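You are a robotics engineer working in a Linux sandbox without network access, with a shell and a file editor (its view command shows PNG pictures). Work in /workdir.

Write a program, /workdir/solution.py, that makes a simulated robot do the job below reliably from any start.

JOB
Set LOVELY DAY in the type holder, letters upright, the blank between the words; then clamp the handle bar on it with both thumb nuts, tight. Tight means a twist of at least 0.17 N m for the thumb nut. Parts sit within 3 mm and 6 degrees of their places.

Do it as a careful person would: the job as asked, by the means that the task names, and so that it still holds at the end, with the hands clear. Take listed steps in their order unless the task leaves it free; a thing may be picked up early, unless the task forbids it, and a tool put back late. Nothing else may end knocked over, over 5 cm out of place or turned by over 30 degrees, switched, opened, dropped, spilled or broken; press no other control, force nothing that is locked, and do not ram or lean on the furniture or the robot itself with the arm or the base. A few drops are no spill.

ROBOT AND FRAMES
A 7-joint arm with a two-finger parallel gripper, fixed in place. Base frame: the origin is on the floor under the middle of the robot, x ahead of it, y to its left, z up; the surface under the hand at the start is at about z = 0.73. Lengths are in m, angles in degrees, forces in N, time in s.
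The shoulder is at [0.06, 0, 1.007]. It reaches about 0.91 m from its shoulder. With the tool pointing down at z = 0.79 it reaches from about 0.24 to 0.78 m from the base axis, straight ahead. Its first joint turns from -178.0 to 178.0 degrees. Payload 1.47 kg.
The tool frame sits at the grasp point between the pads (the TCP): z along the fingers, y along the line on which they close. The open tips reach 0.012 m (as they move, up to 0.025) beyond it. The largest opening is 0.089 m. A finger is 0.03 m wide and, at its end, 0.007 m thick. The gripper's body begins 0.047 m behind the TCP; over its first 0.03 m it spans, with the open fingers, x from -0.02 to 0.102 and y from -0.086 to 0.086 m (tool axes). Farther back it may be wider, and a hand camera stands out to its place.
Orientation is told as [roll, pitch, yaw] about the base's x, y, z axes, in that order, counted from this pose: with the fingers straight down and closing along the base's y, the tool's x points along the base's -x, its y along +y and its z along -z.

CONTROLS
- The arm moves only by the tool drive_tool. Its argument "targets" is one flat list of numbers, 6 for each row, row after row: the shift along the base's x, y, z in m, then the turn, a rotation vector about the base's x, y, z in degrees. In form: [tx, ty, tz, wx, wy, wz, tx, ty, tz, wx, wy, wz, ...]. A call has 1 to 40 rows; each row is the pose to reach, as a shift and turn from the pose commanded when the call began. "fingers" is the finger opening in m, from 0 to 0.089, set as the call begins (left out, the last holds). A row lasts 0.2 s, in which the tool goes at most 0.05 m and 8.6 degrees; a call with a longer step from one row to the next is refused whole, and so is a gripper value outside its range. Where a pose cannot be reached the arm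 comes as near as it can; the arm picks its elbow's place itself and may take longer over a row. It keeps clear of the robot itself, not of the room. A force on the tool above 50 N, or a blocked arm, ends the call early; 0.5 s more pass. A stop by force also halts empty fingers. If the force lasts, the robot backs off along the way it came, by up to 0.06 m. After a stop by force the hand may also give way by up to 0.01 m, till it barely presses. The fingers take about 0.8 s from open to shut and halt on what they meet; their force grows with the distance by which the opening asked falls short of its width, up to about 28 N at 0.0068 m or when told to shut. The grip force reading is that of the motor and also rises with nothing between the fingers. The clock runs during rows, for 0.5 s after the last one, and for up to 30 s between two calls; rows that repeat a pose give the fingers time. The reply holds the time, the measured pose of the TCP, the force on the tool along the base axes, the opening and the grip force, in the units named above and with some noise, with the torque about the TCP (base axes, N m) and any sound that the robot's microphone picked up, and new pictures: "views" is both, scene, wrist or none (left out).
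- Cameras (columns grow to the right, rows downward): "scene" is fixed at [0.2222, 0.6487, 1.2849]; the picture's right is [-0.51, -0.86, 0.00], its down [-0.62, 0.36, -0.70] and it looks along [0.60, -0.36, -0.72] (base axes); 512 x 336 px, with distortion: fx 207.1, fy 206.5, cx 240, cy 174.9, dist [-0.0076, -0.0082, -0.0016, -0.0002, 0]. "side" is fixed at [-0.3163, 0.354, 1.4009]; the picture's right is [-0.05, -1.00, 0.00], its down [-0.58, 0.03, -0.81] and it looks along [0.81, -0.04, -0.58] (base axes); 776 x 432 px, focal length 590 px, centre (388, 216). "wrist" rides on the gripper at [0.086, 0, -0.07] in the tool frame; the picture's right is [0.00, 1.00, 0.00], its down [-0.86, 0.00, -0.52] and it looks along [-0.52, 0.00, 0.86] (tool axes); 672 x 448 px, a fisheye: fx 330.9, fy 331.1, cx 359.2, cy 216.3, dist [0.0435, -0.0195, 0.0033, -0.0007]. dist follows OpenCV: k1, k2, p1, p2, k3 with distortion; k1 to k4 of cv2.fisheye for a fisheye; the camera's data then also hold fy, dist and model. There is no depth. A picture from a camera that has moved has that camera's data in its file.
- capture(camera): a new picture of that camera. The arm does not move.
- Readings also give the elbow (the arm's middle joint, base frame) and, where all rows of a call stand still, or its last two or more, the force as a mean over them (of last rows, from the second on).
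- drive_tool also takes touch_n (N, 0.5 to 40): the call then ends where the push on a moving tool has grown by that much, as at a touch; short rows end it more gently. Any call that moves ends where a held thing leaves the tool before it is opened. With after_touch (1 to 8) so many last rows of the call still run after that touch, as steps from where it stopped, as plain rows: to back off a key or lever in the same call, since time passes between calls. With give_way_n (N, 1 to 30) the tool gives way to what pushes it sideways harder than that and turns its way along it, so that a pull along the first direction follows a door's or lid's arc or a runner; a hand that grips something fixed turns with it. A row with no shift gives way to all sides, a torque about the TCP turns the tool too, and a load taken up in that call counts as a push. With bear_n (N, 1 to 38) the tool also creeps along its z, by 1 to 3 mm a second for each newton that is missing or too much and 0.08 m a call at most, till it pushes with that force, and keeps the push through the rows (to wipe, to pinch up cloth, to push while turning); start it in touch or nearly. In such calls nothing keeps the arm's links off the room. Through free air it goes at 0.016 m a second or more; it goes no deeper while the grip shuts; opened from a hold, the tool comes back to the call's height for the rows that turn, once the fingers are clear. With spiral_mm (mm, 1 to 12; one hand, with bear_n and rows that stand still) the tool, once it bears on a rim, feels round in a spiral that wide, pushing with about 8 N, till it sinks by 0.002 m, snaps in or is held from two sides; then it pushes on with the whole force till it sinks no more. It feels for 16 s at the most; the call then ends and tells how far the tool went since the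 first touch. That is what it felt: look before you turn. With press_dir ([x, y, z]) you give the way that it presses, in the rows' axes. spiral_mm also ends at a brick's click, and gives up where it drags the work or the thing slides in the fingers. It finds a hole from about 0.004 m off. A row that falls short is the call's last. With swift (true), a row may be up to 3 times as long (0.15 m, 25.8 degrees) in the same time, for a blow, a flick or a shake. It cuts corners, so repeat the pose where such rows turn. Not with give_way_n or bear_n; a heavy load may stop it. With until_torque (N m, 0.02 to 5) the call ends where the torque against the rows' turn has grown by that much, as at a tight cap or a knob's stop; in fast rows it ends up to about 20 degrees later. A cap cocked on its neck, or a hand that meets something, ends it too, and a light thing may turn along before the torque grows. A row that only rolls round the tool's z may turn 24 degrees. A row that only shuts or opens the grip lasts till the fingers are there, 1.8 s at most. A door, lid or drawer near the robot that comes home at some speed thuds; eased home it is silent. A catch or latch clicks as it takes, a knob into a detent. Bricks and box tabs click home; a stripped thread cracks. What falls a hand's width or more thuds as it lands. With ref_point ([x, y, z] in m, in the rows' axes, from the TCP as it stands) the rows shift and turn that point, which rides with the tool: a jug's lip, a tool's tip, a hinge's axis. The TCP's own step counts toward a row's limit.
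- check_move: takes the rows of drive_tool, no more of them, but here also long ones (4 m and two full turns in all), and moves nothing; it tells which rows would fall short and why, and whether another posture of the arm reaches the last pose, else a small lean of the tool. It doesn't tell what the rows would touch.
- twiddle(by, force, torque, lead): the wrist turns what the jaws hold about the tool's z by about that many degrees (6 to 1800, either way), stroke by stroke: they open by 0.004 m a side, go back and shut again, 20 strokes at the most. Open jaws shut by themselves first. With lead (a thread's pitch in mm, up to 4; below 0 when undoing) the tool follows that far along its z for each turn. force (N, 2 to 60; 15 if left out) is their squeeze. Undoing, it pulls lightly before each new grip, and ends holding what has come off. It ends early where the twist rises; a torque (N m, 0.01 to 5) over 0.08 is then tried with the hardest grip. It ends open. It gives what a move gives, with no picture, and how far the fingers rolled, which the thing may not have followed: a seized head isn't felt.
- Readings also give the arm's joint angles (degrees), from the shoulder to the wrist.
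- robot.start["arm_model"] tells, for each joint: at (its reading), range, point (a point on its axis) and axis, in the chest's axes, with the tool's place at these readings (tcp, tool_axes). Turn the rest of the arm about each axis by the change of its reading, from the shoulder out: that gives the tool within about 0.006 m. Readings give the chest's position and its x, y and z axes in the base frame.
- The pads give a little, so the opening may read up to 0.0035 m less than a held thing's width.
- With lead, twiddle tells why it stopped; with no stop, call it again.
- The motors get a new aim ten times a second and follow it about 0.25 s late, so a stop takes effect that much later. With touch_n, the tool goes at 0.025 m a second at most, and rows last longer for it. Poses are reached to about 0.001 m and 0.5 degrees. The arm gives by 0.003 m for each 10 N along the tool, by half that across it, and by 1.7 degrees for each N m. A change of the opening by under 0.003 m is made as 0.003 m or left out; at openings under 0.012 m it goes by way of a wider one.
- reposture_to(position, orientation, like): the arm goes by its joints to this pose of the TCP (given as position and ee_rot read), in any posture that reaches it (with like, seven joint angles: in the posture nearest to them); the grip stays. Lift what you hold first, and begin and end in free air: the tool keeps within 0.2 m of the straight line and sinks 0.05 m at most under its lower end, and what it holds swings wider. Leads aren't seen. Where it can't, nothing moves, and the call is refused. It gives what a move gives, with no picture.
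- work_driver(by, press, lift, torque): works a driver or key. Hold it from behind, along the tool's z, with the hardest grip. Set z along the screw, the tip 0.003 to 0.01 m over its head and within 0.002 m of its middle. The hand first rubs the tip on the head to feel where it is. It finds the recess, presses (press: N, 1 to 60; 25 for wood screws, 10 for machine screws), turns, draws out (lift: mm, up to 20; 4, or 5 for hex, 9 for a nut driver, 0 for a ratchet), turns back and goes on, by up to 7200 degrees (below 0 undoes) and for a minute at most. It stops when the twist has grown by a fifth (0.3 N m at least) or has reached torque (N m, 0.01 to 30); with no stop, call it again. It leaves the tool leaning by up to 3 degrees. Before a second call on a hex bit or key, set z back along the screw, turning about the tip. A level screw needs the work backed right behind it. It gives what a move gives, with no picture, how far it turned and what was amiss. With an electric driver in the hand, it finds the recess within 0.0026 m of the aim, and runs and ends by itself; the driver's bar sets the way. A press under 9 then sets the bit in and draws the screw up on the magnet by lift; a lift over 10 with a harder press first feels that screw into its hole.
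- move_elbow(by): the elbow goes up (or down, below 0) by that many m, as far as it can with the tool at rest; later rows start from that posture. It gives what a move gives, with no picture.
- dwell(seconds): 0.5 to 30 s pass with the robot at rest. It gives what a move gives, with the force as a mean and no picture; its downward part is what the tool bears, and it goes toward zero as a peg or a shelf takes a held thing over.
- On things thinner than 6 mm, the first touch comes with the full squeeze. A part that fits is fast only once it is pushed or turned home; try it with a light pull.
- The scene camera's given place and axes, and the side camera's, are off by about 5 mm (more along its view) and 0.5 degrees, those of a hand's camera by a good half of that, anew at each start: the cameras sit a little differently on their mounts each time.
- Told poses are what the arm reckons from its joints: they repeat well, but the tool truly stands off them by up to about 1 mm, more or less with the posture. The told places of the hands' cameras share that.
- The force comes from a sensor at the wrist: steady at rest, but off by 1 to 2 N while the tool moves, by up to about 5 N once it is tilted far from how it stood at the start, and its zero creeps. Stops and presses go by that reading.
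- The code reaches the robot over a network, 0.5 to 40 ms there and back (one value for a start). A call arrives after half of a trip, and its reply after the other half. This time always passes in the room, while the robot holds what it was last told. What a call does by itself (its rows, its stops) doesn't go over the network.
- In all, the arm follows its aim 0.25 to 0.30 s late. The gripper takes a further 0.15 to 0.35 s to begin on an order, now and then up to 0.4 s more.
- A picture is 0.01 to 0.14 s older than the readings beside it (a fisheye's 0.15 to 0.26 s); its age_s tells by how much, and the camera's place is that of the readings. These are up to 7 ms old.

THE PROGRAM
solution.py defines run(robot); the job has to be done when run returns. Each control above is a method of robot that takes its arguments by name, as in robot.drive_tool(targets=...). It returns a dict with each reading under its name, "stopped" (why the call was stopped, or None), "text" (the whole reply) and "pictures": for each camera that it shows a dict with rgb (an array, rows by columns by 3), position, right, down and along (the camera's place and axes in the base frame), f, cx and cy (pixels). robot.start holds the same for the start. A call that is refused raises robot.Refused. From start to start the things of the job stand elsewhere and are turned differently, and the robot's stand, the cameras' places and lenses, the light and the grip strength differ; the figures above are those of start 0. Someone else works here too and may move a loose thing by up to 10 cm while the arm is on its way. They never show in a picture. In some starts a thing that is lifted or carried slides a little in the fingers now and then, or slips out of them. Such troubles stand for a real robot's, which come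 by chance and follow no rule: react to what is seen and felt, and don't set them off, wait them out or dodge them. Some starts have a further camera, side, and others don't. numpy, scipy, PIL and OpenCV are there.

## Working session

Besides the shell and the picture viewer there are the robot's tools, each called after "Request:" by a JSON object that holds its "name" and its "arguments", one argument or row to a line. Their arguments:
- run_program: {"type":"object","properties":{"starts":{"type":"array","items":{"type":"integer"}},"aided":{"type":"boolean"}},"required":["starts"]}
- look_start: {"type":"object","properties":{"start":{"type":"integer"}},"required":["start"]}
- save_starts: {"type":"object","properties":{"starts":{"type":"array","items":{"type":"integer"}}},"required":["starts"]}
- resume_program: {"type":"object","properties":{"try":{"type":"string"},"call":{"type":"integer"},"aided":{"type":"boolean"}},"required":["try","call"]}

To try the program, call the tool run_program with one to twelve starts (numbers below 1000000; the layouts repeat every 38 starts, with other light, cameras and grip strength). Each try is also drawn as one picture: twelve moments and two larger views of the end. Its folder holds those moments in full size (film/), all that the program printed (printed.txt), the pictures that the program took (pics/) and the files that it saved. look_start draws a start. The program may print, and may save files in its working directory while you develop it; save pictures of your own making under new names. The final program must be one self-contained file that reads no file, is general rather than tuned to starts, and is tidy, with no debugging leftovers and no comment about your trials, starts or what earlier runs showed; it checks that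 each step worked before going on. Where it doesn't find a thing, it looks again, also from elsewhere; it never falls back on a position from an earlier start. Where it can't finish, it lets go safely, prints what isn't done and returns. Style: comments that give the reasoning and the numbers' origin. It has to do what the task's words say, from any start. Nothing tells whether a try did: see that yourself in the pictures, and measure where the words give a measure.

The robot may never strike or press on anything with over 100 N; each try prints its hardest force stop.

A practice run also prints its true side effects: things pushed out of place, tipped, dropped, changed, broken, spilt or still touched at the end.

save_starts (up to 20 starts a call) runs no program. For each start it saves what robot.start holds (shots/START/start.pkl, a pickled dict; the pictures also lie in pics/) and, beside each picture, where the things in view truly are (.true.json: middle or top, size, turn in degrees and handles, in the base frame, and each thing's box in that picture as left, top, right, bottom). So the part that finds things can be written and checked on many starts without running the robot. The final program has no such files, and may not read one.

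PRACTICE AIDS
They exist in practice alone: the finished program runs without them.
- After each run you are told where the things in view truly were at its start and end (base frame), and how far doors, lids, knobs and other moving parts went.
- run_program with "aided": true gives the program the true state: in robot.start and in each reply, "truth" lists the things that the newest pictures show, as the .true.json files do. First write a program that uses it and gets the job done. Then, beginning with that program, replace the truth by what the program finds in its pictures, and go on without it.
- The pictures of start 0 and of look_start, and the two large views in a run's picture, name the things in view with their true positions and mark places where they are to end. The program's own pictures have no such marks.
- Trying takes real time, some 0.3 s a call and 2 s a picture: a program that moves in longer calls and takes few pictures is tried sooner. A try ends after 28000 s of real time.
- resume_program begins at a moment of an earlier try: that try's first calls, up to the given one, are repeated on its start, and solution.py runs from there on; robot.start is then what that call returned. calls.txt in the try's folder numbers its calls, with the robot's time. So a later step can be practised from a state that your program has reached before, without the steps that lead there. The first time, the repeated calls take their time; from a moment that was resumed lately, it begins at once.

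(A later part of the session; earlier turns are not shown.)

Request:
{"name": "run_program", "arguments": {
  "starts": [184,152,190,154,166,172,177,182,186,188,189,162],
  "aided": true
}}

```text
start 184: the program ran to its end; ended at 1241 s after 807 calls; force stops 0; side effects: none; picture: runs/046_start184/film.png
truly, at the start (base frame, m): type holder middle [0.523, 0.119, 0.756], turned -140.0 degrees; letter block middle [0.344, 0.199, 0.747], turned 48.0 degrees; letter block middle [0.139, 0.406, 0.747], turned -143.0 degrees; letter block middle [0.412, 0.536, 0.747], turned 3.0 degrees; blank block middle [0.196, 0.41, 0.745], turned 175.0 degrees; letter block middle [0.441, 0.292, 0.747], turned 106.0 degrees; letter block middle [0.327, 0.576, 0.747], turned 151.0 degrees; letter block middle [0.638, 0.375, 0.747], turned -161.0 degrees; letter block middle [0.447, 0.166, 0.747], turned -157.0 degrees; letter block middle [0.479, 0.255, 0.747], turned 100.0 degrees; letter block middle [0.379, 0.143, 0.747], turned -48.0 degrees; handle bar middle [0.595, 0.332, 0.757], turned -53.0 degrees; thumb nut middle [0.745, 0.112, 0.738], turned 125.0 degrees; thumb nut middle [0.549, 0.05, 0.738], turned 126.0 degrees; type rest middle [0.338, 0.391, 0.739], turned -45.0 degrees; tall trunk card middle [-0.16, 0.643, 0.843], turned -45.0 degrees
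truly, at the end (base frame, m): type holder middle [0.523, 0.119, 0.756], turned -141.0 degrees; letter block middle [0.469, 0.075, 0.748], turned -142.0 degrees; letter block middle [0.516, 0.113, 0.748], turned -141.0 degrees; letter block middle [0.546, 0.138, 0.748], turned -141.0 degrees; blank block middle [0.5, 0.101, 0.749], turned -142.0 degrees; letter block middle [0.593, 0.176, 0.748], turned -141.0 degrees; letter block middle [0.484, 0.087, 0.748], turned -141.0 degrees; letter block middle [0.577, 0.163, 0.748], turned -141.0 degrees; letter block middle [0.453, 0.063, 0.748], turned -141.0 degrees; letter block middle [0.562, 0.151, 0.748], turned -141.0 degrees; letter block middle [0.531, 0.126, 0.748], turned -141.0 degrees; handle bar middle [0.524, 0.119, 0.792], turned 39.0 degrees; thumb nut middle [0.615, 0.193, 0.781], turned -65.0 degrees; thumb nut middle [0.431, 0.045, 0.781], turned -111.0 degrees; nut block middle [0.674, 0.055, 0.741], turned -45.0 degrees; type rest middle [0.338, 0.391, 0.739], turned -45.0 degrees
truly, parts that move: light switch rocker turns from -7 (shut) to 7 (open) degrees: 7 at the start, 7 to 7 on the way, 7 at the end
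Looking again: the held thing left the tool.
Looking again: the held thing left the tool.
Done: the type is set and clamped.

start 152: the program ran to its end; ended at 1355 s after 672 calls; force stops 0; side effects: none; picture: runs/046_start152/film.png
truly, at the start (base frame, m): type holder middle [0.574, 0.483, 0.756], turned 140.0 degrees; letter block middle [0.413, 0.355, 0.747], turned -124.0 degrees; letter block middle [0.212, 0.412, 0.747], turned 81.0 degrees; letter block middle [0.505, 0.211, 0.747], turned -73.0 degrees; blank block middle [0.318, 0.277, 0.745], turned 30.0 degrees; letter block middle [0.519, 0.314, 0.747], turned 82.0 degrees; letter block middle [0.398, 0.6, 0.747], turned 88.0 degrees; letter block middle [0.481, 0.284, 0.747], turned -37.0 degrees; letter block middle [0.48, 0.345, 0.747], turned 113.0 degrees; letter block middle [0.251, 0.368, 0.747], turned -81.0 degrees; letter block middle [0.241, 0.594, 0.747], turned 40.0 degrees; handle bar middle [0.564, 0.398, 0.757], turned -45.0 degrees; thumb nut middle [0.74, 0.194, 0.738], turned -135.0 degrees; thumb nut middle [0.607, 0.282, 0.738], turned 85.0 degrees; type rest middle [0.302, 0.497, 0.739], turned -45.0 degrees
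truly, at the end (base frame, m): type holder middle [0.574, 0.483, 0.756], turned 140.0 degrees; letter block middle [0.413, 0.355, 0.747], turned -124.0 degrees; letter block middle [0.212, 0.412, 0.747], turned 81.0 degrees; letter block middle [0.551, 0.502, 0.748], turned -40.0 degrees; blank block middle [0.596, 0.463, 0.749], turned -41.0 degrees; letter block middle [0.505, 0.541, 0.748], turned -40.0 degrees; letter block middle [0.486, 0.623, 0.74], turned 45.0 degrees; letter block middle [0.521, 0.528, 0.748], turned -40.0 degrees; letter block middle [0.582, 0.476, 0.748], turned -40.0 degrees; letter block middle [0.536, 0.515, 0.748], turned -40.0 degrees; letter block middle [0.566, 0.489, 0.748], turned -40.0 degrees; handle bar middle [0.564, 0.398, 0.757], turned -45.0 degrees; thumb nut middle [0.74, 0.194, 0.738], turned -135.0 degrees; thumb nut middle [0.607, 0.282, 0.738], turned 85.0 degrees; type rest middle [0.302, 0.497, 0.739], turned -45.0 degrees; tall trunk card middle [-0.195, 0.749, 0.843], turned -45.0 degrees
truly, parts that move: light switch rocker turns from -7 (shut) to 7 (open) degrees: 7 at the start, 7 to 7 on the way, 7 at the end
Looking again: the held thing left the tool.
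Looking again: no way was found to move the letter block.
Looking again: no way was found to move the letter block.
Looking again: no way was found to move the letter block.
Looking again: no way was found to move the letter block.
Looking again: no way was found to move the letter block.
Looking again: no way was found to move the letter block.
Looking again: no way was found to move the letter block.
Looking again: no way was found to move the letter block.
Looking again: no way was found to move the letter block.
Looking again: no way was found to move the letter block.
Looking again: no way was found to move the letter block.
Not done: setting the type, laying the handle bar on it, starting the thumb nuts, tightening them.

start 190: the program ran to its end; ended at 2954 s after 1524 calls; force stops 0; side effects: none; picture: runs/046_start190/film.png
truly, at the start (base frame, m): type holder middle [0.574, 0.483, 0.756], turned 140.0 degrees; letter block middle [0.413, 0.355, 0.747], turned -124.0 degrees; letter block middle [0.212, 0.412, 0.747], turned 81.0 degrees; letter block middle [0.505, 0.211, 0.747], turned -73.0 degrees; blank block middle [0.318, 0.277, 0.745], turned 30.0 degrees; letter block middle [0.519, 0.314, 0.747], turned 82.0 degrees; letter block middle [0.398, 0.6, 0.747], turned 88.0 degrees; letter block middle [0.481, 0.284, 0.747], turned -37.0 degrees; letter block middle [0.48, 0.345, 0.747], turned 113.0 degrees; letter block middle [0.251, 0.368, 0.747], turned -81.0 degrees; letter block middle [0.241, 0.594, 0.747], turned 40.0 degrees; handle bar middle [0.564, 0.398, 0.757], turned -45.0 degrees; thumb nut middle [0.74, 0.194, 0.738], turned -135.0 degrees; thumb nut middle [0.607, 0.282, 0.738], turned 85.0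 degrees; type rest middle [0.302, 0.497, 0.739], turned -45.0 degrees
truly, at the end (base frame, m): type holder middle [0.567, 0.475, 0.756], turned 137.0 degrees; letter block middle [0.619, 0.427, 0.748], turned -43.0 degrees; letter block middle [0.633, 0.413, 0.748], turned -44.0 degrees; letter block middle [0.546, 0.495, 0.748], turned -43.0 degrees; blank block middle [0.589, 0.455, 0.749], turned -43.0 degrees; letter block middle [0.502, 0.536, 0.748], turned -43.0 degrees; letter block middle [0.603, 0.44, 0.748], turned -43.0 degrees; letter block middle [0.517, 0.523, 0.748], turned -43.0 degrees; letter block middle [0.575, 0.468, 0.748], turned -43.0 degrees; letter block middle [0.531, 0.509, 0.748], turned -43.0 degrees; letter block middle [0.56, 0.481, 0.748], turned -44.0 degrees; handle bar middle [0.567, 0.476, 0.792], turned -43.0 degrees; thumb nut middle [0.676, -0.033, 0.738], turned 106.0 degrees; thumb nut middle [0.482, 0.556, 0.787], turned -167.0 degrees; type rest middle [0.302, 0.497, 0.739], turned -45.0 degrees; tall trunk card middle [-0.195, 0.749, 0.843], turned -45.0 degrees
truly, parts that move: light switch rocker turns from -7 (shut) to 7 (open) degrees: 7 at the start, 7 to 7 on the way, 7 at the end
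Looking again: no way was found to move the thumb nut.
Looking again: no way was found to move the thumb nut.
Looking again: no way was found to move the thumb nut.
Looking again: no way was found to move the thumb nut.
Looking again: no way was found to move the thumb nut.
Looking again: no way was found to move the thumb nut.
Looking again: no way was found to move the thumb nut.
Looking again: no way was found to move the thumb nut.
Looking again: no way was found to move the thumb nut.
Looking again: no way was found to move the thumb nut.
Looking again: no way was found to move the thumb nut.
Looking again: no way was found to move the thumb nut.
Not done: starting the thumb nuts, tightening them.

start 154: the program ran to its end; ended at 278 s after 207 calls; force stops 12, the hardest at 135 N; side effects: none; picture: runs/046_start154/film.png
truly, at the start (base frame, m): type holder middle [0.553, 0.246, 0.756], turned -45.0 degrees; letter block middle [0.39, 0.275, 0.747], turned 58.0 degrees; letter block middle [0.326, 0.277, 0.747], turned -40.0 degrees; letter block middle [0.273, 0.492, 0.747], turned -27.0 degrees; blank block middle [0.447, 0.181, 0.745], turned 69.0 degrees; letter block middle [0.276, 0.286, 0.747], turned -55.0 degrees; letter block middle [0.576, 0.304, 0.747], turned 153.0 degrees; letter block middle [0.422, 0.22, 0.747], turned 25.0 degrees; letter block middle [0.456, 0.251, 0.747], turned -34.0 degrees; letter block middle [0.239, 0.335, 0.747], turned 103.0 degrees; letter block middle [0.446, 0.568, 0.747], turned -161.0 degrees; handle bar middle [0.634, 0.376, 0.757], turned -22.0 degrees; thumb nut middle [0.547, 0.126, 0.738], turned 136.0 degrees; thumb nut middle [0.824, 0.106, 0.738], turned -174.0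 degrees; type rest middle [0.373, 0.426, 0.739], turned -45.0 degrees
truly, at the end (base frame, m): type holder middle [0.553, 0.246, 0.756], turned -45.0 degrees; letter block middle [0.39, 0.275, 0.747], turned 58.0 degrees; letter block middle [0.326, 0.277, 0.747], turned -40.0 degrees; letter block middle [0.273, 0.492, 0.747], turned -27.0 degrees; blank block middle [0.447, 0.181, 0.745], turned 69.0 degrees; letter block middle [0.276, 0.286, 0.747], turned -55.0 degrees; letter block middle [0.576, 0.304, 0.747], turned 153.0 degrees; letter block middle [0.422, 0.22, 0.747], turned 25.0 degrees; letter block middle [0.456, 0.251, 0.747], turned -34.0 degrees; letter block middle [0.239, 0.335, 0.747], turned 103.0 degrees; letter block middle [0.446, 0.568, 0.747], turned -161.0 degrees; handle bar middle [0.634, 0.376, 0.757], turned -22.0 degrees; thumb nut middle [0.547, 0.126, 0.738], turned 136.0 degrees; thumb nut middle [0.824, 0.106, 0.738], turned -174.0 degrees; nut block middle [0.709, 0.09, 0.741], turned -45.0 degrees; type rest middle [0.373, 0.426, 0.739], turned -45.0 degrees
truly, parts that move: light switch rocker turns from -7 (shut) to 7 (open) degrees: 7 at the start, 7 to 7 on the way, 7 at the end
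Looking again: the force on the tool passed its limit at 86 N (the readings are from after the stop).
Looking again: the force on the tool passed its limit at 135 N (the readings are from after the stop).
Looking again: the force on the tool passed its limit at 86 N (the readings are from after the stop).
Looking again: the force on the tool passed its limit at 93 N (the readings are from after the stop).
Looking again: the force on the tool passed its limit at 102 N (the readings are from after the stop).
Looking again: the force on the tool passed its limit at 96 N (the readings are from after the stop).
Looking again: the force on the tool passed its limit at 82 N (the readings are from after the stop).
Looking again: the force on the tool passed its limit at 118 N (the readings are from after the stop).
Looking again: the force on the tool passed its limit at 123 N (the readings are from after the stop).
Looking again: the force on the tool passed its limit at 116 N (the readings are from after the stop).
Looking again: the force on the tool passed its limit at 124 N (the readings are from after the stop).
Looking again: the force on the tool passed its limit at 86 N (the readings are from after the stop).
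Not done: setting the type, laying the handle bar on it, starting the thumb nuts, tightening them.

start 166: the program ran to its end; ended at 948 s after 644 calls; force stops 0; side effects: none; picture: runs/046_start166/film.png
truly, at the start (base frame, m): type holder middle [0.622, 0.233, 0.756], turned -51.0 degrees; letter block middle [0.444, 0.186, 0.747], turned -21.0 degrees; letter block middle [0.387, 0.229, 0.747], turned -113.0 degrees; letter block middle [0.377, 0.549, 0.747], turned -45.0 degrees; blank block middle [0.483, 0.219, 0.745], turned -95.0 degrees; letter block middle [0.497, 0.471, 0.738], turned 81.0 degrees; letter block middle [0.312, 0.446, 0.747], turned 14.0 degrees; letter block middle [0.414, 0.604, 0.747], turned 63.0 degrees; letter block middle [0.739, 0.205, 0.747], turned -143.0 degrees; letter block middle [0.606, 0.133, 0.747], turned 158.0 degrees; letter block middle [0.656, 0.438, 0.747], turned 68.0 degrees; handle bar middle [0.539, 0.475, 0.757], turned 129.0 degrees; thumb nut middle [0.469, 0.11, 0.738], turned 149.0 degrees; thumb nut middle [0.769, -0.014, 0.738], turned 110.0 degrees; type rest middle [0.432, 0.369, 0.739], turned -44.0 degrees; tall trunk card middle [-0.089, 0.643, 0.843], turned -45.0 degrees
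truly, at the end (base frame, m): type holder middle [0.621, 0.232, 0.756], turned -51.0 degrees; letter block middle [0.665, 0.178, 0.748], turned -52.0 degrees; letter block middle [0.627, 0.224, 0.748], turned -52.0 degrees; letter block middle [0.602, 0.255, 0.748], turned -52.0 degrees; blank block middle [0.64, 0.209, 0.749], turned -52.0 degrees; letter block middle [0.565, 0.302, 0.748], turned -51.0 degrees; letter block middle [0.652, 0.193, 0.748], turned -51.0 degrees; letter block middle [0.577, 0.286, 0.748], turned -52.0 degrees; letter block middle [0.677, 0.162, 0.748], turned -51.0 degrees; letter block middle [0.589, 0.271, 0.748], turned -52.0 degrees; letter block middle [0.614, 0.24, 0.748], turned -52.0 degrees; handle bar middle [0.621, 0.233, 0.792], turned 129.0 degrees; thumb nut middle [0.695, 0.14, 0.781], turned 90.0 degrees; thumb nut middle [0.547, 0.324, 0.781], turned 114.0 degrees; type rest middle [0.432, 0.369, 0.739], turned -44.0 degrees; nut block middle [0.744, 0.055, 0.741], turned -45.0 degrees
truly, parts that move: light switch rocker turns from -7 (shut) to 7 (open) degrees: 7 at the start, 7 to 7 on the way, 7 at the end
Done: the type is set and clamped.

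start 172: the program ran to its end; ended at 948 s after 641 calls; force stops 0; side effects: none; picture: runs/046_start172/film.png
truly, at the start (base frame, m): type holder middle [0.439, -0.14, 0.756], turned -97.0 degrees; letter block middle [0.311, -0.003, 0.747], turned 64.0 degrees; letter block middle [0.638, -0.016, 0.747], turned 124.0 degrees; letter block middle [0.337, 0.201, 0.747], turned -17.0 degrees; blank block middle [0.599, -0.102, 0.745], turned -23.0 degrees; letter block middle [0.296, -0.046, 0.747], turned 160.0 degrees; letter block middle [0.368, 0.018, 0.747], turned 30.0 degrees; letter block middle [0.636, 0.138, 0.747], turned 158.0 degrees; letter block middle [0.539, 0.266, 0.747], turned 174.0 degrees; letter block middle [0.366, -0.075, 0.747], turned 164.0 degrees; letter block middle [0.6, 0.075, 0.738], turned -8.0 degrees; handle bar middle [0.548, -0.104, 0.757], turned -89.0 degrees; thumb nut middle [0.309, -0.174, 0.738], turned 60.0 degrees; thumb nut middle [0.467, -0.387, 0.75], turned -37.0 degrees; type rest middle [0.465, 0.138, 0.739], turned -90.0 degrees
truly, at the end (base frame, m): type holder middle [0.439, -0.14, 0.756], turned -97.0 degrees; letter block middle [0.431, -0.21, 0.748], turned -97.0 degrees; letter block middle [0.428, -0.23, 0.748], turned -97.0 degrees; letter block middle [0.443, -0.11, 0.748], turned -97.0 degrees; blank block middle [0.435, -0.17, 0.749], turned 83.0 degrees; letter block middle [0.44, -0.131, 0.748], turned -97.0 degrees; letter block middle [0.433, -0.19, 0.748], turned -97.0 degrees; letter block middle [0.448, -0.071, 0.748], turned -97.0 degrees; letter block middle [0.438, -0.15, 0.748], turned -97.0 degrees; letter block middle [0.445, -0.09, 0.748],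 turned -97.0 degrees; letter block middle [0.45, -0.051, 0.748], turned -97.0 degrees; handle bar middle [0.44, -0.139, 0.792], turned 83.0 degrees; thumb nut middle [0.424, -0.257, 0.781], turned -127.0 degrees; thumb nut middle [0.453, -0.023, 0.781], turned -96.0 degrees; type rest middle [0.465, 0.138, 0.739], turned -90.0 degrees; nut block middle [0.478, -0.381, 0.741], turned -114.0 degrees
Done: the type is set and clamped.

start 177: the program ran to its end; ended at 2326 s after 1371 calls; force stops 0; side effects: none; picture: runs/046_start177/film.png
truly, at the start (base frame, m): type holder middle [0.403, 0.298, 0.756], turned 92.0 degrees; letter block middle [0.257, 0.359, 0.747], turned 9.0 degrees; letter block middle [0.215, 0.454, 0.747], turned 138.0 degrees; letter block middle [0.544, 0.502, 0.747], turned -110.0 degrees; blank block middle [0.206, 0.648, 0.745], turned -45.0 degrees; letter block middle [0.132, 0.54, 0.747], turned -13.0 degrees; letter block middle [0.13, 0.471, 0.747], turned -179.0 degrees; letter block middle [0.426, 0.545, 0.747], turned 128.0 degrees; letter block middle [0.244, 0.409, 0.74], turned -39.0 degrees; letter block middle [0.397, 0.521, 0.747], turned -59.0 degrees; letter block middle [0.312, 0.698, 0.747], turned 31.0 degrees; handle bar middle [0.517, 0.408, 0.757], turned -43.0 degrees; thumb nut middle [0.719, 0.21, 0.738], turned -173.0 degrees; thumb nut middle [0.458, 0.118, 0.75], turned 104.0 degrees; nut block middle [0.513, 0.132, 0.741], turned -64.0 degrees
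truly, at the end (base frame, m): type holder middle [0.399, 0.296, 0.756], turned 91.0 degrees; letter block middle [0.401, 0.226, 0.748], turned -89.0 degrees; letter block middle [0.402, 0.206, 0.748], turned -89.0 degrees; letter block middle [0.399, 0.326, 0.748], turned -89.0 degrees; blank block middle [0.401, 0.266, 0.749], turned 91.0 degrees; letter block middle [0.397, 0.386, 0.748], turned -89.0 degrees; letter block middle [0.4, 0.246, 0.748], turned -88.0 degrees; letter block middle [0.398, 0.366, 0.748], turned -90.0 degrees; letter block middle [0.4, 0.286, 0.748], turned -89.0 degrees; letter block middle [0.398, 0.346, 0.748], turned -89.0 degrees; letter block middle [0.399, 0.306, 0.748], turned -89.0 degrees; handle bar middle [0.4, 0.297, 0.792], turned 91.0 degrees; thumb nut middle [0.402, 0.178, 0.781], turned 46.0 degrees; thumb nut middle [0.397, 0.414, 0.781], turned -42.0 degrees; type rest middle [0.281, 0.553, 0.739], turned -46.0 degrees; nut block middle [0.513, 0.132, 0.741], turned -64.0 degrees
Looking again: the held thing left the tool.
Looking again: no way was found to move the letter block.
Looking again: no way was found to move the letter block.
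Looking again: the letter block is not where it should be.
Looking again: the fingers met something beside the letter block.
Looking again: the fingers met something beside the letter block.
Looking again: the letter block is not where it should be.
Looking again: the held thing left the tool.
Looking again: the held thing left the tool.
Looking again: the thumb nut is not in the fingers.
Looking again: the thumb nut is not in the fingers.
Done: the type is set and clamped.

start 182: the program ran to its end; ended at 1411 s after 929 calls; force stops 0; side effects: none; picture: runs/046_start182/film.png
truly, at the start (base frame, m): type holder middle [0.584, 0.165, 0.756], turned -51.0 degrees; letter block middle [0.649, 0.374, 0.747], turned 66.0 degrees; letter block middle [0.545, 0.052, 0.747], turned 57.0 degrees; letter block middle [0.285, 0.458, 0.738], turned 130.0 degrees; blank block middle [0.415, 0.566, 0.745], turned -167.0 degrees; letter block middle [0.414, 0.189, 0.747], turned 26.0 degrees; letter block middle [0.543, 0.504, 0.747], turned 153.0 degrees; letter block middle [0.609, 0.438, 0.747], turned -148.0 degrees; letter block middle [0.245, 0.412, 0.747], turned 12.0 degrees; letter block middle [0.459, 0.533, 0.747], turned 164.0 degrees; letter block middle [0.582, 0.368, 0.747], turned 2.0 degrees; handle bar middle [0.64, 0.24, 0.757], turned -46.0 degrees; thumb nut middle [0.505, 0.112, 0.738], turned 24.0 degrees; thumb nut middle [0.777, 0.045, 0.738], turned -53.0 degrees; type rest middle [0.397, 0.405, 0.739], turned -44.0 degrees
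truly, at the end (base frame, m): type holder middle [0.582, 0.163, 0.756], turned -52.0 degrees; letter block middle [0.625, 0.109, 0.748], turned -52.0 degrees; letter block middle [0.637, 0.093, 0.748], turned -52.0 degrees; letter block middle [0.563, 0.187, 0.748], turned -52.0 degrees; blank block middle [0.601, 0.14, 0.749], turned -52.0 degrees; letter block middle [0.576, 0.172, 0.748], turned -52.0 degrees; letter block middle [0.613, 0.124, 0.748], turned -52.0 degrees; letter block middle [0.539, 0.218, 0.748], turned -52.0 degrees; letter block middle [0.588, 0.155, 0.748], turned -51.0 degrees; letter block middle [0.551, 0.203, 0.748], turned -52.0 degrees; letter block middle [0.527, 0.234, 0.748], turned -52.0 degrees; handle bar middle [0.583, 0.163, 0.792], turned -52.0 degrees; thumb nut middle [0.509, 0.256, 0.781], turned -35.0 degrees; thumb nut middle [0.655, 0.071, 0.781], turned -22.0 degrees; type rest middle [0.397, 0.405, 0.739], turned -44.0 degrees; nut block middle [0.724, -0.003, 0.741], turned -15.0 degrees
truly, parts that move: light switch rocker turns from -7 (shut) to 7 (open) degrees: 7 at the start, 7 to 7 on the way, 7 at the end
Looking again: the letter block is not in the fingers.
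Looking again: the letter block is not in the fingers.
Looking again: the letter block is not in the fingers.
Done: the type is set and clamped.

start 186: the program ran to its end; ended at 1056 s after 697 calls; force stops 0; side effects: none; picture: runs/046_start186/film.png
truly, at the start (base frame, m): type holder middle [0.412, 0.215, 0.756], turned 161.0 degrees; letter block middle [0.23, 0.589, 0.747], turned -158.0 degrees; letter block middle [0.161, 0.361, 0.747], turned 142.0 degrees; letter block middle [0.4, 0.52, 0.747], turned -70.0 degrees; blank block middle [0.452, 0.356, 0.745], turned 64.0 degrees; letter block middle [0.581, 0.387, 0.747], turned 106.0 degrees; letter block middle [0.423, 0.572, 0.747], turned 49.0 degrees; letter block middle [0.625, 0.363, 0.747], turned -75.0 degrees; letter block middle [0.451, 0.494, 0.747], turned -125.0 degrees; letter block middle [0.068, 0.428, 0.747], turned -106.0 degrees; letter block middle [0.541, 0.449, 0.747], turned -150.0 degrees; handle bar middle [0.529, 0.362, 0.757], turned -45.0 degrees; thumb nut middle [0.648, 0.082, 0.738], turned -58.0 degrees; thumb nut middle [0.716, 0.156, 0.738], turned -169.0 degrees; nut block middle [0.603, 0.126, 0.741], turned -45.0 degrees; type rest middle [0.267, 0.461, 0.739], turned -45.0 degrees
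truly, at the end (base frame, m): type holder middle [0.412, 0.213, 0.756], turned 160.0 degrees; letter block middle [0.478, 0.19, 0.748], turned -20.0 degrees; letter block middle [0.422, 0.209, 0.748], turned -20.0 degrees; letter block middle [0.384, 0.223, 0.748], turned -20.0 degrees; blank block middle [0.441, 0.203, 0.749], turned 160.0 degrees; letter block middle [0.403, 0.216, 0.748], turned -20.0 degrees; letter block middle [0.459, 0.196, 0.748], turned -19.0 degrees; letter block middle [0.347, 0.236, 0.748], turned -19.0 degrees; letter block middle [0.497, 0.183, 0.748], turned -20.0 degrees; letter block middle [0.365, 0.23, 0.748], turned -19.0 degrees; letter block middle [0.328, 0.243, 0.748], turned -20.0 degrees; handle bar middle [0.412, 0.214, 0.792], turned 160.0 degrees; thumb nut middle [0.523, 0.173, 0.781], turned -143.0 degrees; thumb nut middle [0.301, 0.252, 0.781], turned 77.0 degrees; type rest middle [0.267, 0.461, 0.739], turned -45.0 degrees; nut block middle [0.603, 0.126, 0.741], turned -45.0 degrees
Looking again: the thumb nut is not in the fingers.
Done: the type is set and clamped.

start 188: the program ran to its end; ended at 887 s after 605 calls; force stops 0; side effects: none; picture: runs/046_start188/film.png
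truly, at the start (base frame, m): type holder middle [0.621, -0.079, 0.756], turned 136.0 degrees; letter block middle [0.435, 0.552, 0.747], turned 166.0 degrees; letter block middle [0.308, 0.233, 0.747], turned -145.0 degrees; letter block middle [0.461, 0.289, 0.747], turned 152.0 degrees; blank block middle [0.389, 0.257, 0.745], turned -118.0 degrees; letter block middle [0.478, 0.163, 0.747], turned -62.0 degrees; letter block middle [0.43, 0.232, 0.747], turned 49.0 degrees; letter block middle [0.668, 0.292, 0.747], turned 71.0 degrees; letter block middle [0.301, 0.557, 0.747], turned 69.0 degrees; letter block middle [0.487, 0.063, 0.747], turned 30.0 degrees; letter block middle [0.588, 0.397, 0.747], turned 62.0 degrees; handle bar middle [0.588, 0.271, 0.757], turned 139.0 degrees; thumb nut middle [0.499, 0.114, 0.738], turned 0.0 degrees; thumb nut middle [0.436, 0.098, 0.738], turned -7.0 degrees; type rest middle [0.338, 0.391, 0.739], turned -45.0 degrees; nut block middle [0.674, 0.055, 0.741], turned -45.0 degrees
truly, at the end (base frame, m): type holder middle [0.621, -0.079, 0.756], turned 136.0 degrees; letter block middle [0.671, -0.128, 0.748], turned -44.0 degrees; letter block middle [0.628, -0.087, 0.748], turned -44.0 degrees; letter block middle [0.599, -0.059, 0.748], turned -44.0 degrees; blank block middle [0.642, -0.101, 0.749], turned 136.0 degrees; letter block middle [0.556, -0.017, 0.748], turned -44.0 degrees; letter block middle [0.656, -0.115, 0.748], turned -44.0 degrees; letter block middle [0.57, -0.031, 0.748], turned -44.0 degrees; letter block middle [0.685, -0.142, 0.748], turned -44.0 degrees; letter block middle [0.585, -0.045, 0.748], turned -44.0 degrees; letter block middle [0.613, -0.073, 0.748], turned -44.0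 degrees; handle bar middle [0.621, -0.079, 0.792], turned 136.0 degrees; thumb nut middle [0.536, 0.003, 0.781], turned -13.0 degrees; thumb nut middle [0.705, -0.162, 0.781], turned -112.0 degrees; nut block middle [0.674, 0.055, 0.741], turned -45.0 degrees
truly, parts that move: light switch rocker turns from -7 (shut) to 7 (open) degrees: 7 at the start, 7 to 7 on the way, 7 at the end
Done: the type is set and clamped.

start 189: the program ran to its end; ended at 1714 s after 919 calls; force stops 0; side effects: none; picture: runs/046_start189/film.png
truly, at the start (base frame, m): type holder middle [0.415, -0.108, 0.756], turned 179.0 degrees; letter block middle [0.581, 0.007, 0.747], turned -174.0 degrees; letter block middle [0.601, 0.087, 0.747], turned -115.0 degrees; letter block middle [0.453, -0.276, 0.747], turned -76.0 degrees; blank block middle [0.524, -0.042, 0.745], turned 82.0 degrees; letter block middle [0.504, 0.229, 0.747], turned -62.0 degrees; letter block middle [0.426, -0.317, 0.747], turned -134.0 degrees; letter block middle [0.333, 0.091, 0.747], turned 122.0 degrees; letter block middle [0.638, -0.015, 0.747], turned 13.0 degrees; letter block middle [0.645, -0.187, 0.747], turned 150.0 degrees; letter block middle [0.619, 0.035, 0.747], turned 34.0 degrees; handle bar middle [0.58, -0.167, 0.757], turned -90.0 degrees; thumb nut middle [0.634, -0.284, 0.738], turned -117.0 degrees; thumb nut middle [0.373, -0.308, 0.738], turned 151.0 degrees; nut block middle [0.465, -0.387, 0.741], turned -90.0 degrees; light switch rocker middle [0.686, -0.6, 1.143], turned to 7.0 degrees (shut -7.0, open 7.0)
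truly, at the end (base frame, m): type holder middle [0.415, -0.108, 0.756], turned 179.0 degrees; letter block middle [0.581, 0.007, 0.747], turned -174.0 degrees; letter block middle [0.601, 0.087, 0.747], turned -115.0 degrees; letter block middle [0.453, -0.276, 0.747], turned -76.0 degrees; blank block middle [0.524, -0.042, 0.745], turned 82.0 degrees; letter block middle [0.504, 0.229, 0.747], turned -62.0 degrees; letter block middle [0.426, -0.317, 0.747], turned -134.0 degrees; letter block middle [0.333, 0.091, 0.747], turned 122.0 degrees; letter block middle [0.638, -0.015, 0.747], turned 13.0 degrees; letter block middle [0.645, -0.187, 0.747], turned 150.0 degrees; letter block middle [0.619, 0.035, 0.747], turned 34.0 degrees; handle bar middle [0.58, -0.167, 0.757], turned -90.0 degrees; thumb nut middle [0.634, -0.284, 0.738], turned -117.0 degrees; thumb nut middle [0.373, -0.308, 0.738], turned 151.0 degrees; nut block middle [0.465, -0.387, 0.741], turned -90.0 degrees; type rest middle [0.465, 0.088, 0.739], turned -90.0 degrees
truly, parts that move: light switch rocker turns from -7 (shut) to 7 (open) degrees: 7 at the start, 7 to 7 on the way, 7 at the end
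Looking again: not all the parts are in sight.
Looking again: not all the parts are in sight.
Looking again: not all the parts are in sight.
Looking again: not all the parts are in sight.
Looking again: not all the parts are in sight.
Looking again: not all the parts are in sight.
Looking again: not all the parts are in sight.
Looking again: not all the parts are in sight.
Looking again: not all the parts are in sight.
Looking again: not all the parts are in sight.
Looking again: not all the parts are in sight.
Looking again: not all the parts are in sight.
Not done: setting the type, laying the handle bar on it, starting the thumb nuts, tightening them.

start 162: the program ran to its end; ended at 896 s after 602 calls; force stops 0; side effects: none; picture: runs/046_start162/film.png
truly, at the start (base frame, m): type holder middle [0.487, 0.305, 0.756], turned -94.0 degrees; letter block middle [0.212, 0.622, 0.747], turned -135.0 degrees; letter block middle [0.282, 0.4, 0.747], turned 122.0 degrees; letter block middle [0.178, 0.463, 0.747], turned -74.0 degrees; blank block middle [0.424, 0.647, 0.745], turned -61.0 degrees; letter block middle [0.242, 0.415, 0.747], turned 160.0 degrees; letter block middle [0.229, 0.583, 0.747], turned -106.0 degrees; letter block middle [0.289, 0.353, 0.747], turned 147.0 degrees; letter block middle [0.642, 0.483, 0.747], turned -25.0 degrees; letter block middle [0.471, 0.62, 0.747], turned 88.0 degrees; letter block middle [0.582, 0.496, 0.747], turned -131.0 degrees; handle bar middle [0.673, 0.351, 0.757], turned 134.0 degrees; thumb nut middle [0.582, 0.129, 0.738], turned -1.0 degrees; thumb nut middle [0.676, 0.214, 0.742], turned -164.0 degrees; nut block middle [0.688, 0.174, 0.741], turned -77.0 degrees
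truly, at the end (base frame, m): type holder middle [0.485, 0.304, 0.756], turned -95.0 degrees; letter block middle [0.479, 0.234, 0.748], turned -96.0 degrees; letter block middle [0.484, 0.294, 0.748], turned -95.0 degrees; letter block middle [0.487, 0.333, 0.748], turned -95.0 degrees; blank block middle [0.482, 0.274, 0.749], turned -95.0 degrees; letter block middle [0.492, 0.394, 0.748], turned -95.0 degrees; letter block middle [0.48, 0.254, 0.748], turned -95.0 degrees; letter block middle [0.491, 0.373, 0.748], turned -95.0 degrees; letter block middle [0.477, 0.214, 0.748], turned -95.0 degrees; letter block middle [0.489, 0.354, 0.748], turned -95.0 degrees; letter block middle [0.485, 0.313, 0.748], turned -95.0 degrees; handle bar middle [0.485, 0.304, 0.792], turned 85.0 degrees; thumb nut middle [0.495, 0.421, 0.781], turned 122.0 degrees; thumb nut middle [0.474, 0.186, 0.781], turned 159.0 degrees; type rest middle [0.338, 0.532, 0.739], turned -45.0 degrees; nut block middle [0.688, 0.174, 0.741], turned -77.0 degrees
truly, parts that move: light switch rocker turns from -7 (shut) to 7 (open) degrees: 7 at the start, 7 to 7 on the way, 7 at the end
Done: the type is set and clamped.
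```

```bash
cd /workdir; head -20 runs/046_start154/trace.txt | cut -c1-200; head -40 runs/046_start154/calls.txt | paste - - - -; ls runs/046_start154/pics | head -20; grep -c leant runs/046_start*/trace.txt
```

```text
   24 LET GO 0.0888 the force on the tool passed its limit at 86 N (the readings are from after the stop); the commanded pose is now the measured one | the force on the tool passed its limit at 86 N (
   46 LET GO 0.0888 the force on the tool passed its limit at 135 N (the readings are from after the stop); the commanded pose is now the measured one | the force on the tool passed its limit at 135 N
   71 LET GO 0.0888 the force on the tool passed its limit at 86 N (the readings are from after the stop); the commanded pose is now the measured one | the force on the tool passed its limit at 86 N (
   92 LET GO 0.0888 the force on the tool passed its limit at 93 N (the readings are from after the stop); the commanded pose is now the measured one | the force on the tool passed its limit at 93 N (
  114 LET GO 0.0888 the force on the tool passed its limit at 102 N (the readings are from after the stop); the commanded pose is now the measured one | the force on the tool passed its limit at 102 N
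  137 LET GO 0.0888 the force on the tool passed its limit at 96 N (the readings are from after the stop); the commanded pose is now the measured one | the force on the tool passed its limit at 96 N (
  162 LET GO 0.0888 the force on the tool passed its limit at 82 N (the readings are from after the stop); the commanded pose is now the measured one | the force on the tool passed its limit at 82 N (
  184 LET GO 0.0888 the force on the tool passed its limit at 118 N (the readings are from after the stop); the commanded pose is now the measured one | the force on the tool passed its limit at 118 N
  208 LET GO 0.0888 the force on the tool passed its limit at 123 N (the readings are from after the stop); the commanded pose is now the measured one | the force on the tool passed its limit at 123 N
  230 LET GO 0.0888 the force on the tool passed its limit at 116 N (the readings are from after the stop); the commanded pose is now the measured one | the force on the tool passed its limit at 116 N
  255 LET GO 0.0888 the force on the tool passed its limit at 124 N (the readings are from after the stop); the commanded pose is now the measured one | the force on the tool passed its limit at 124 N
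  276 LET GO 0.0888 the force on the tool passed its limit at 86 N (the readings are from after the stop); the commanded pose is now the measured one | the force on the tool passed its limit at 86 N (
1 1.0 s drive_tool	2 2.7 s reposture_to	3 4.2 s reposture_to	4 5.8 s reposture_to
5 7.3 s reposture_to	6 8.1 s drive_tool	7 10.5 s reposture_to	8 11.9 s reposture_to
9 13.5 s drive_tool	10 15.1 s reposture_to	11 16.6 s reposture_to	12 17.9 s reposture_to
13 18.7 s drive_tool	14 20.1 s reposture_to	15 20.8 s drive_tool	16 22.1 s reposture_to
17 22.9 s drive_tool	18 24.1 s reposture_to	19 24.8 s drive_tool	20 25.6 s drive_tool
21 27.1 s reposture_to	22 29.2 s reposture_to	23 30.8 s drive_tool	24 32.4 s reposture_to
25 34.6 s reposture_to	26 36.1 s drive_tool	27 37.7 s reposture_to	28 39.0 s reposture_to
29 40.4 s reposture_to	30 41.2 s drive_tool	31 42.5 s reposture_to	32 43.3 s drive_tool
33 44.6 s reposture_to	34 45.4 s drive_tool	35 46.5 s reposture_to	36 47.3 s drive_tool
37 48.0 s drive_tool	38 50.2 s reposture_to	39 52.3 s reposture_to	40 53.1 s drive_tool
000_scene.json
000_scene.png
000_side.json
000_side.png
000_wrist.json
000_wrist.png
007_wrist.json
007_wrist.png
011_wrist.json
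011_wrist.png
016_wrist.json
016_wrist.png
018_wrist.json
018_wrist.png
020_wrist.json
020_wrist.png
028_wrist.json
028_wrist.png
032_wrist.json
032_wrist.png
runs/046_start152/trace.txt:0
runs/046_start154/trace.txt:0
runs/046_start162/trace.txt:0
runs/046_start166/trace.txt:0
runs/046_start172/trace.txt:0
runs/046_start177/trace.txt:0
runs/046_start182/trace.txt:0
runs/046_start184/trace.txt:0
runs/046_start186/trace.txt:0
runs/046_start188/trace.txt:0
runs/046_start189/trace.txt:0
runs/046_start190/trace.txt:0
```

View /workdir/runs/046_start154/film.png

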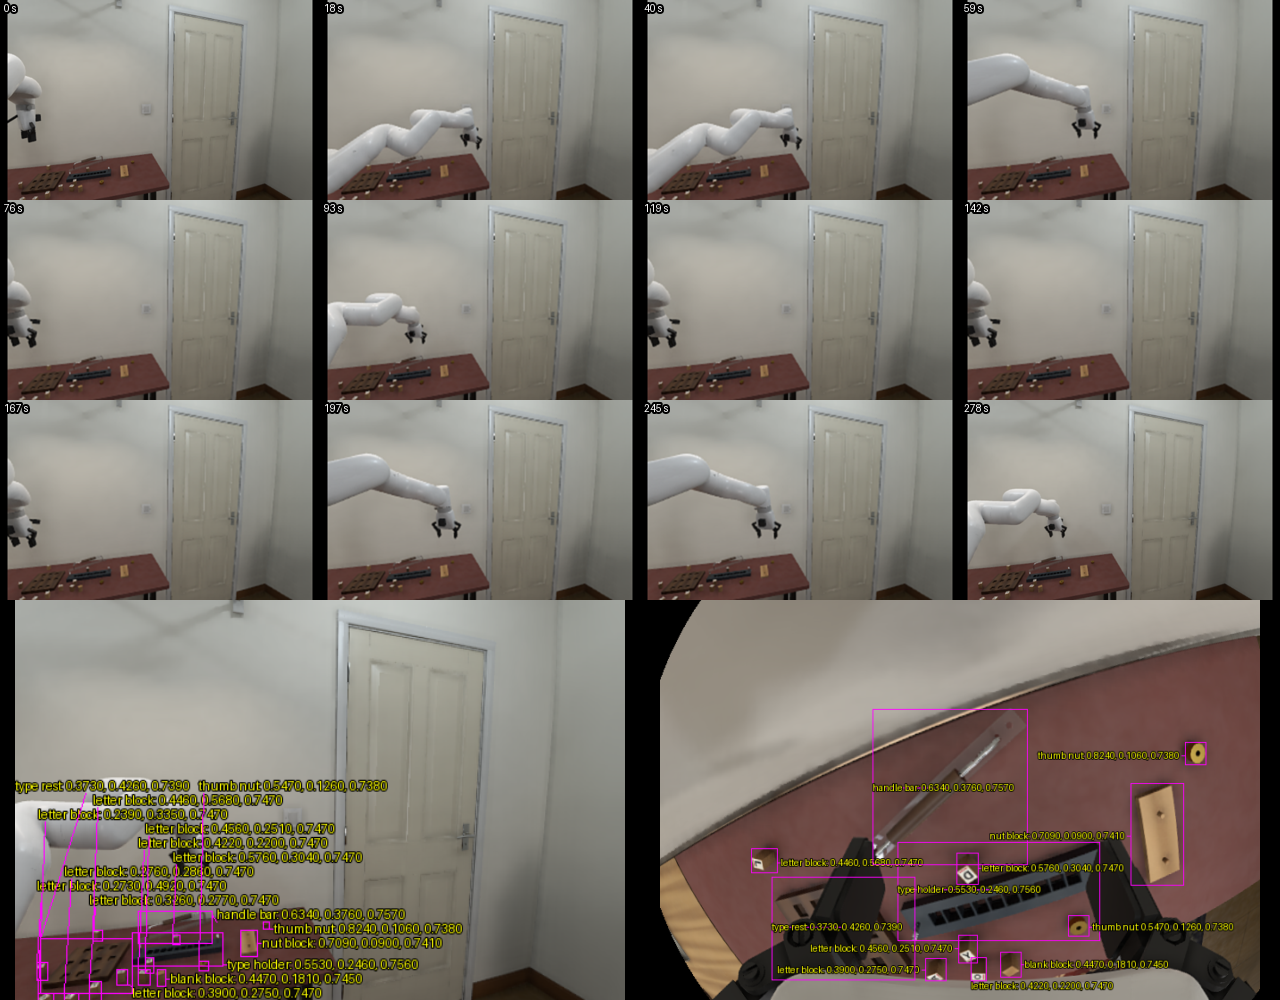

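```bash
cd /workdir; ls runs | tail -15; wc -l dev/parts/*
```

```text
043_start184
044_start184
045_start184
046_start152
046_start154
046_start162
046_start166
046_start172
046_start177
046_start182
046_start184
046_start186
046_start188
046_start189
046_start190
  124 dev/parts/10_geometry.py
   80 dev/parts/20_picture.py
  212 dev/parts/30_arm.py
   58 dev/parts/40_table.py
  142 dev/parts/50_parts.py
   70 dev/parts/55_fit.py
  240 dev/parts/60_survey.py
  194 dev/parts/65_plan.py
  277 dev/parts/70_job.py
  271 dev/parts/80_job.py
 1668 total
```

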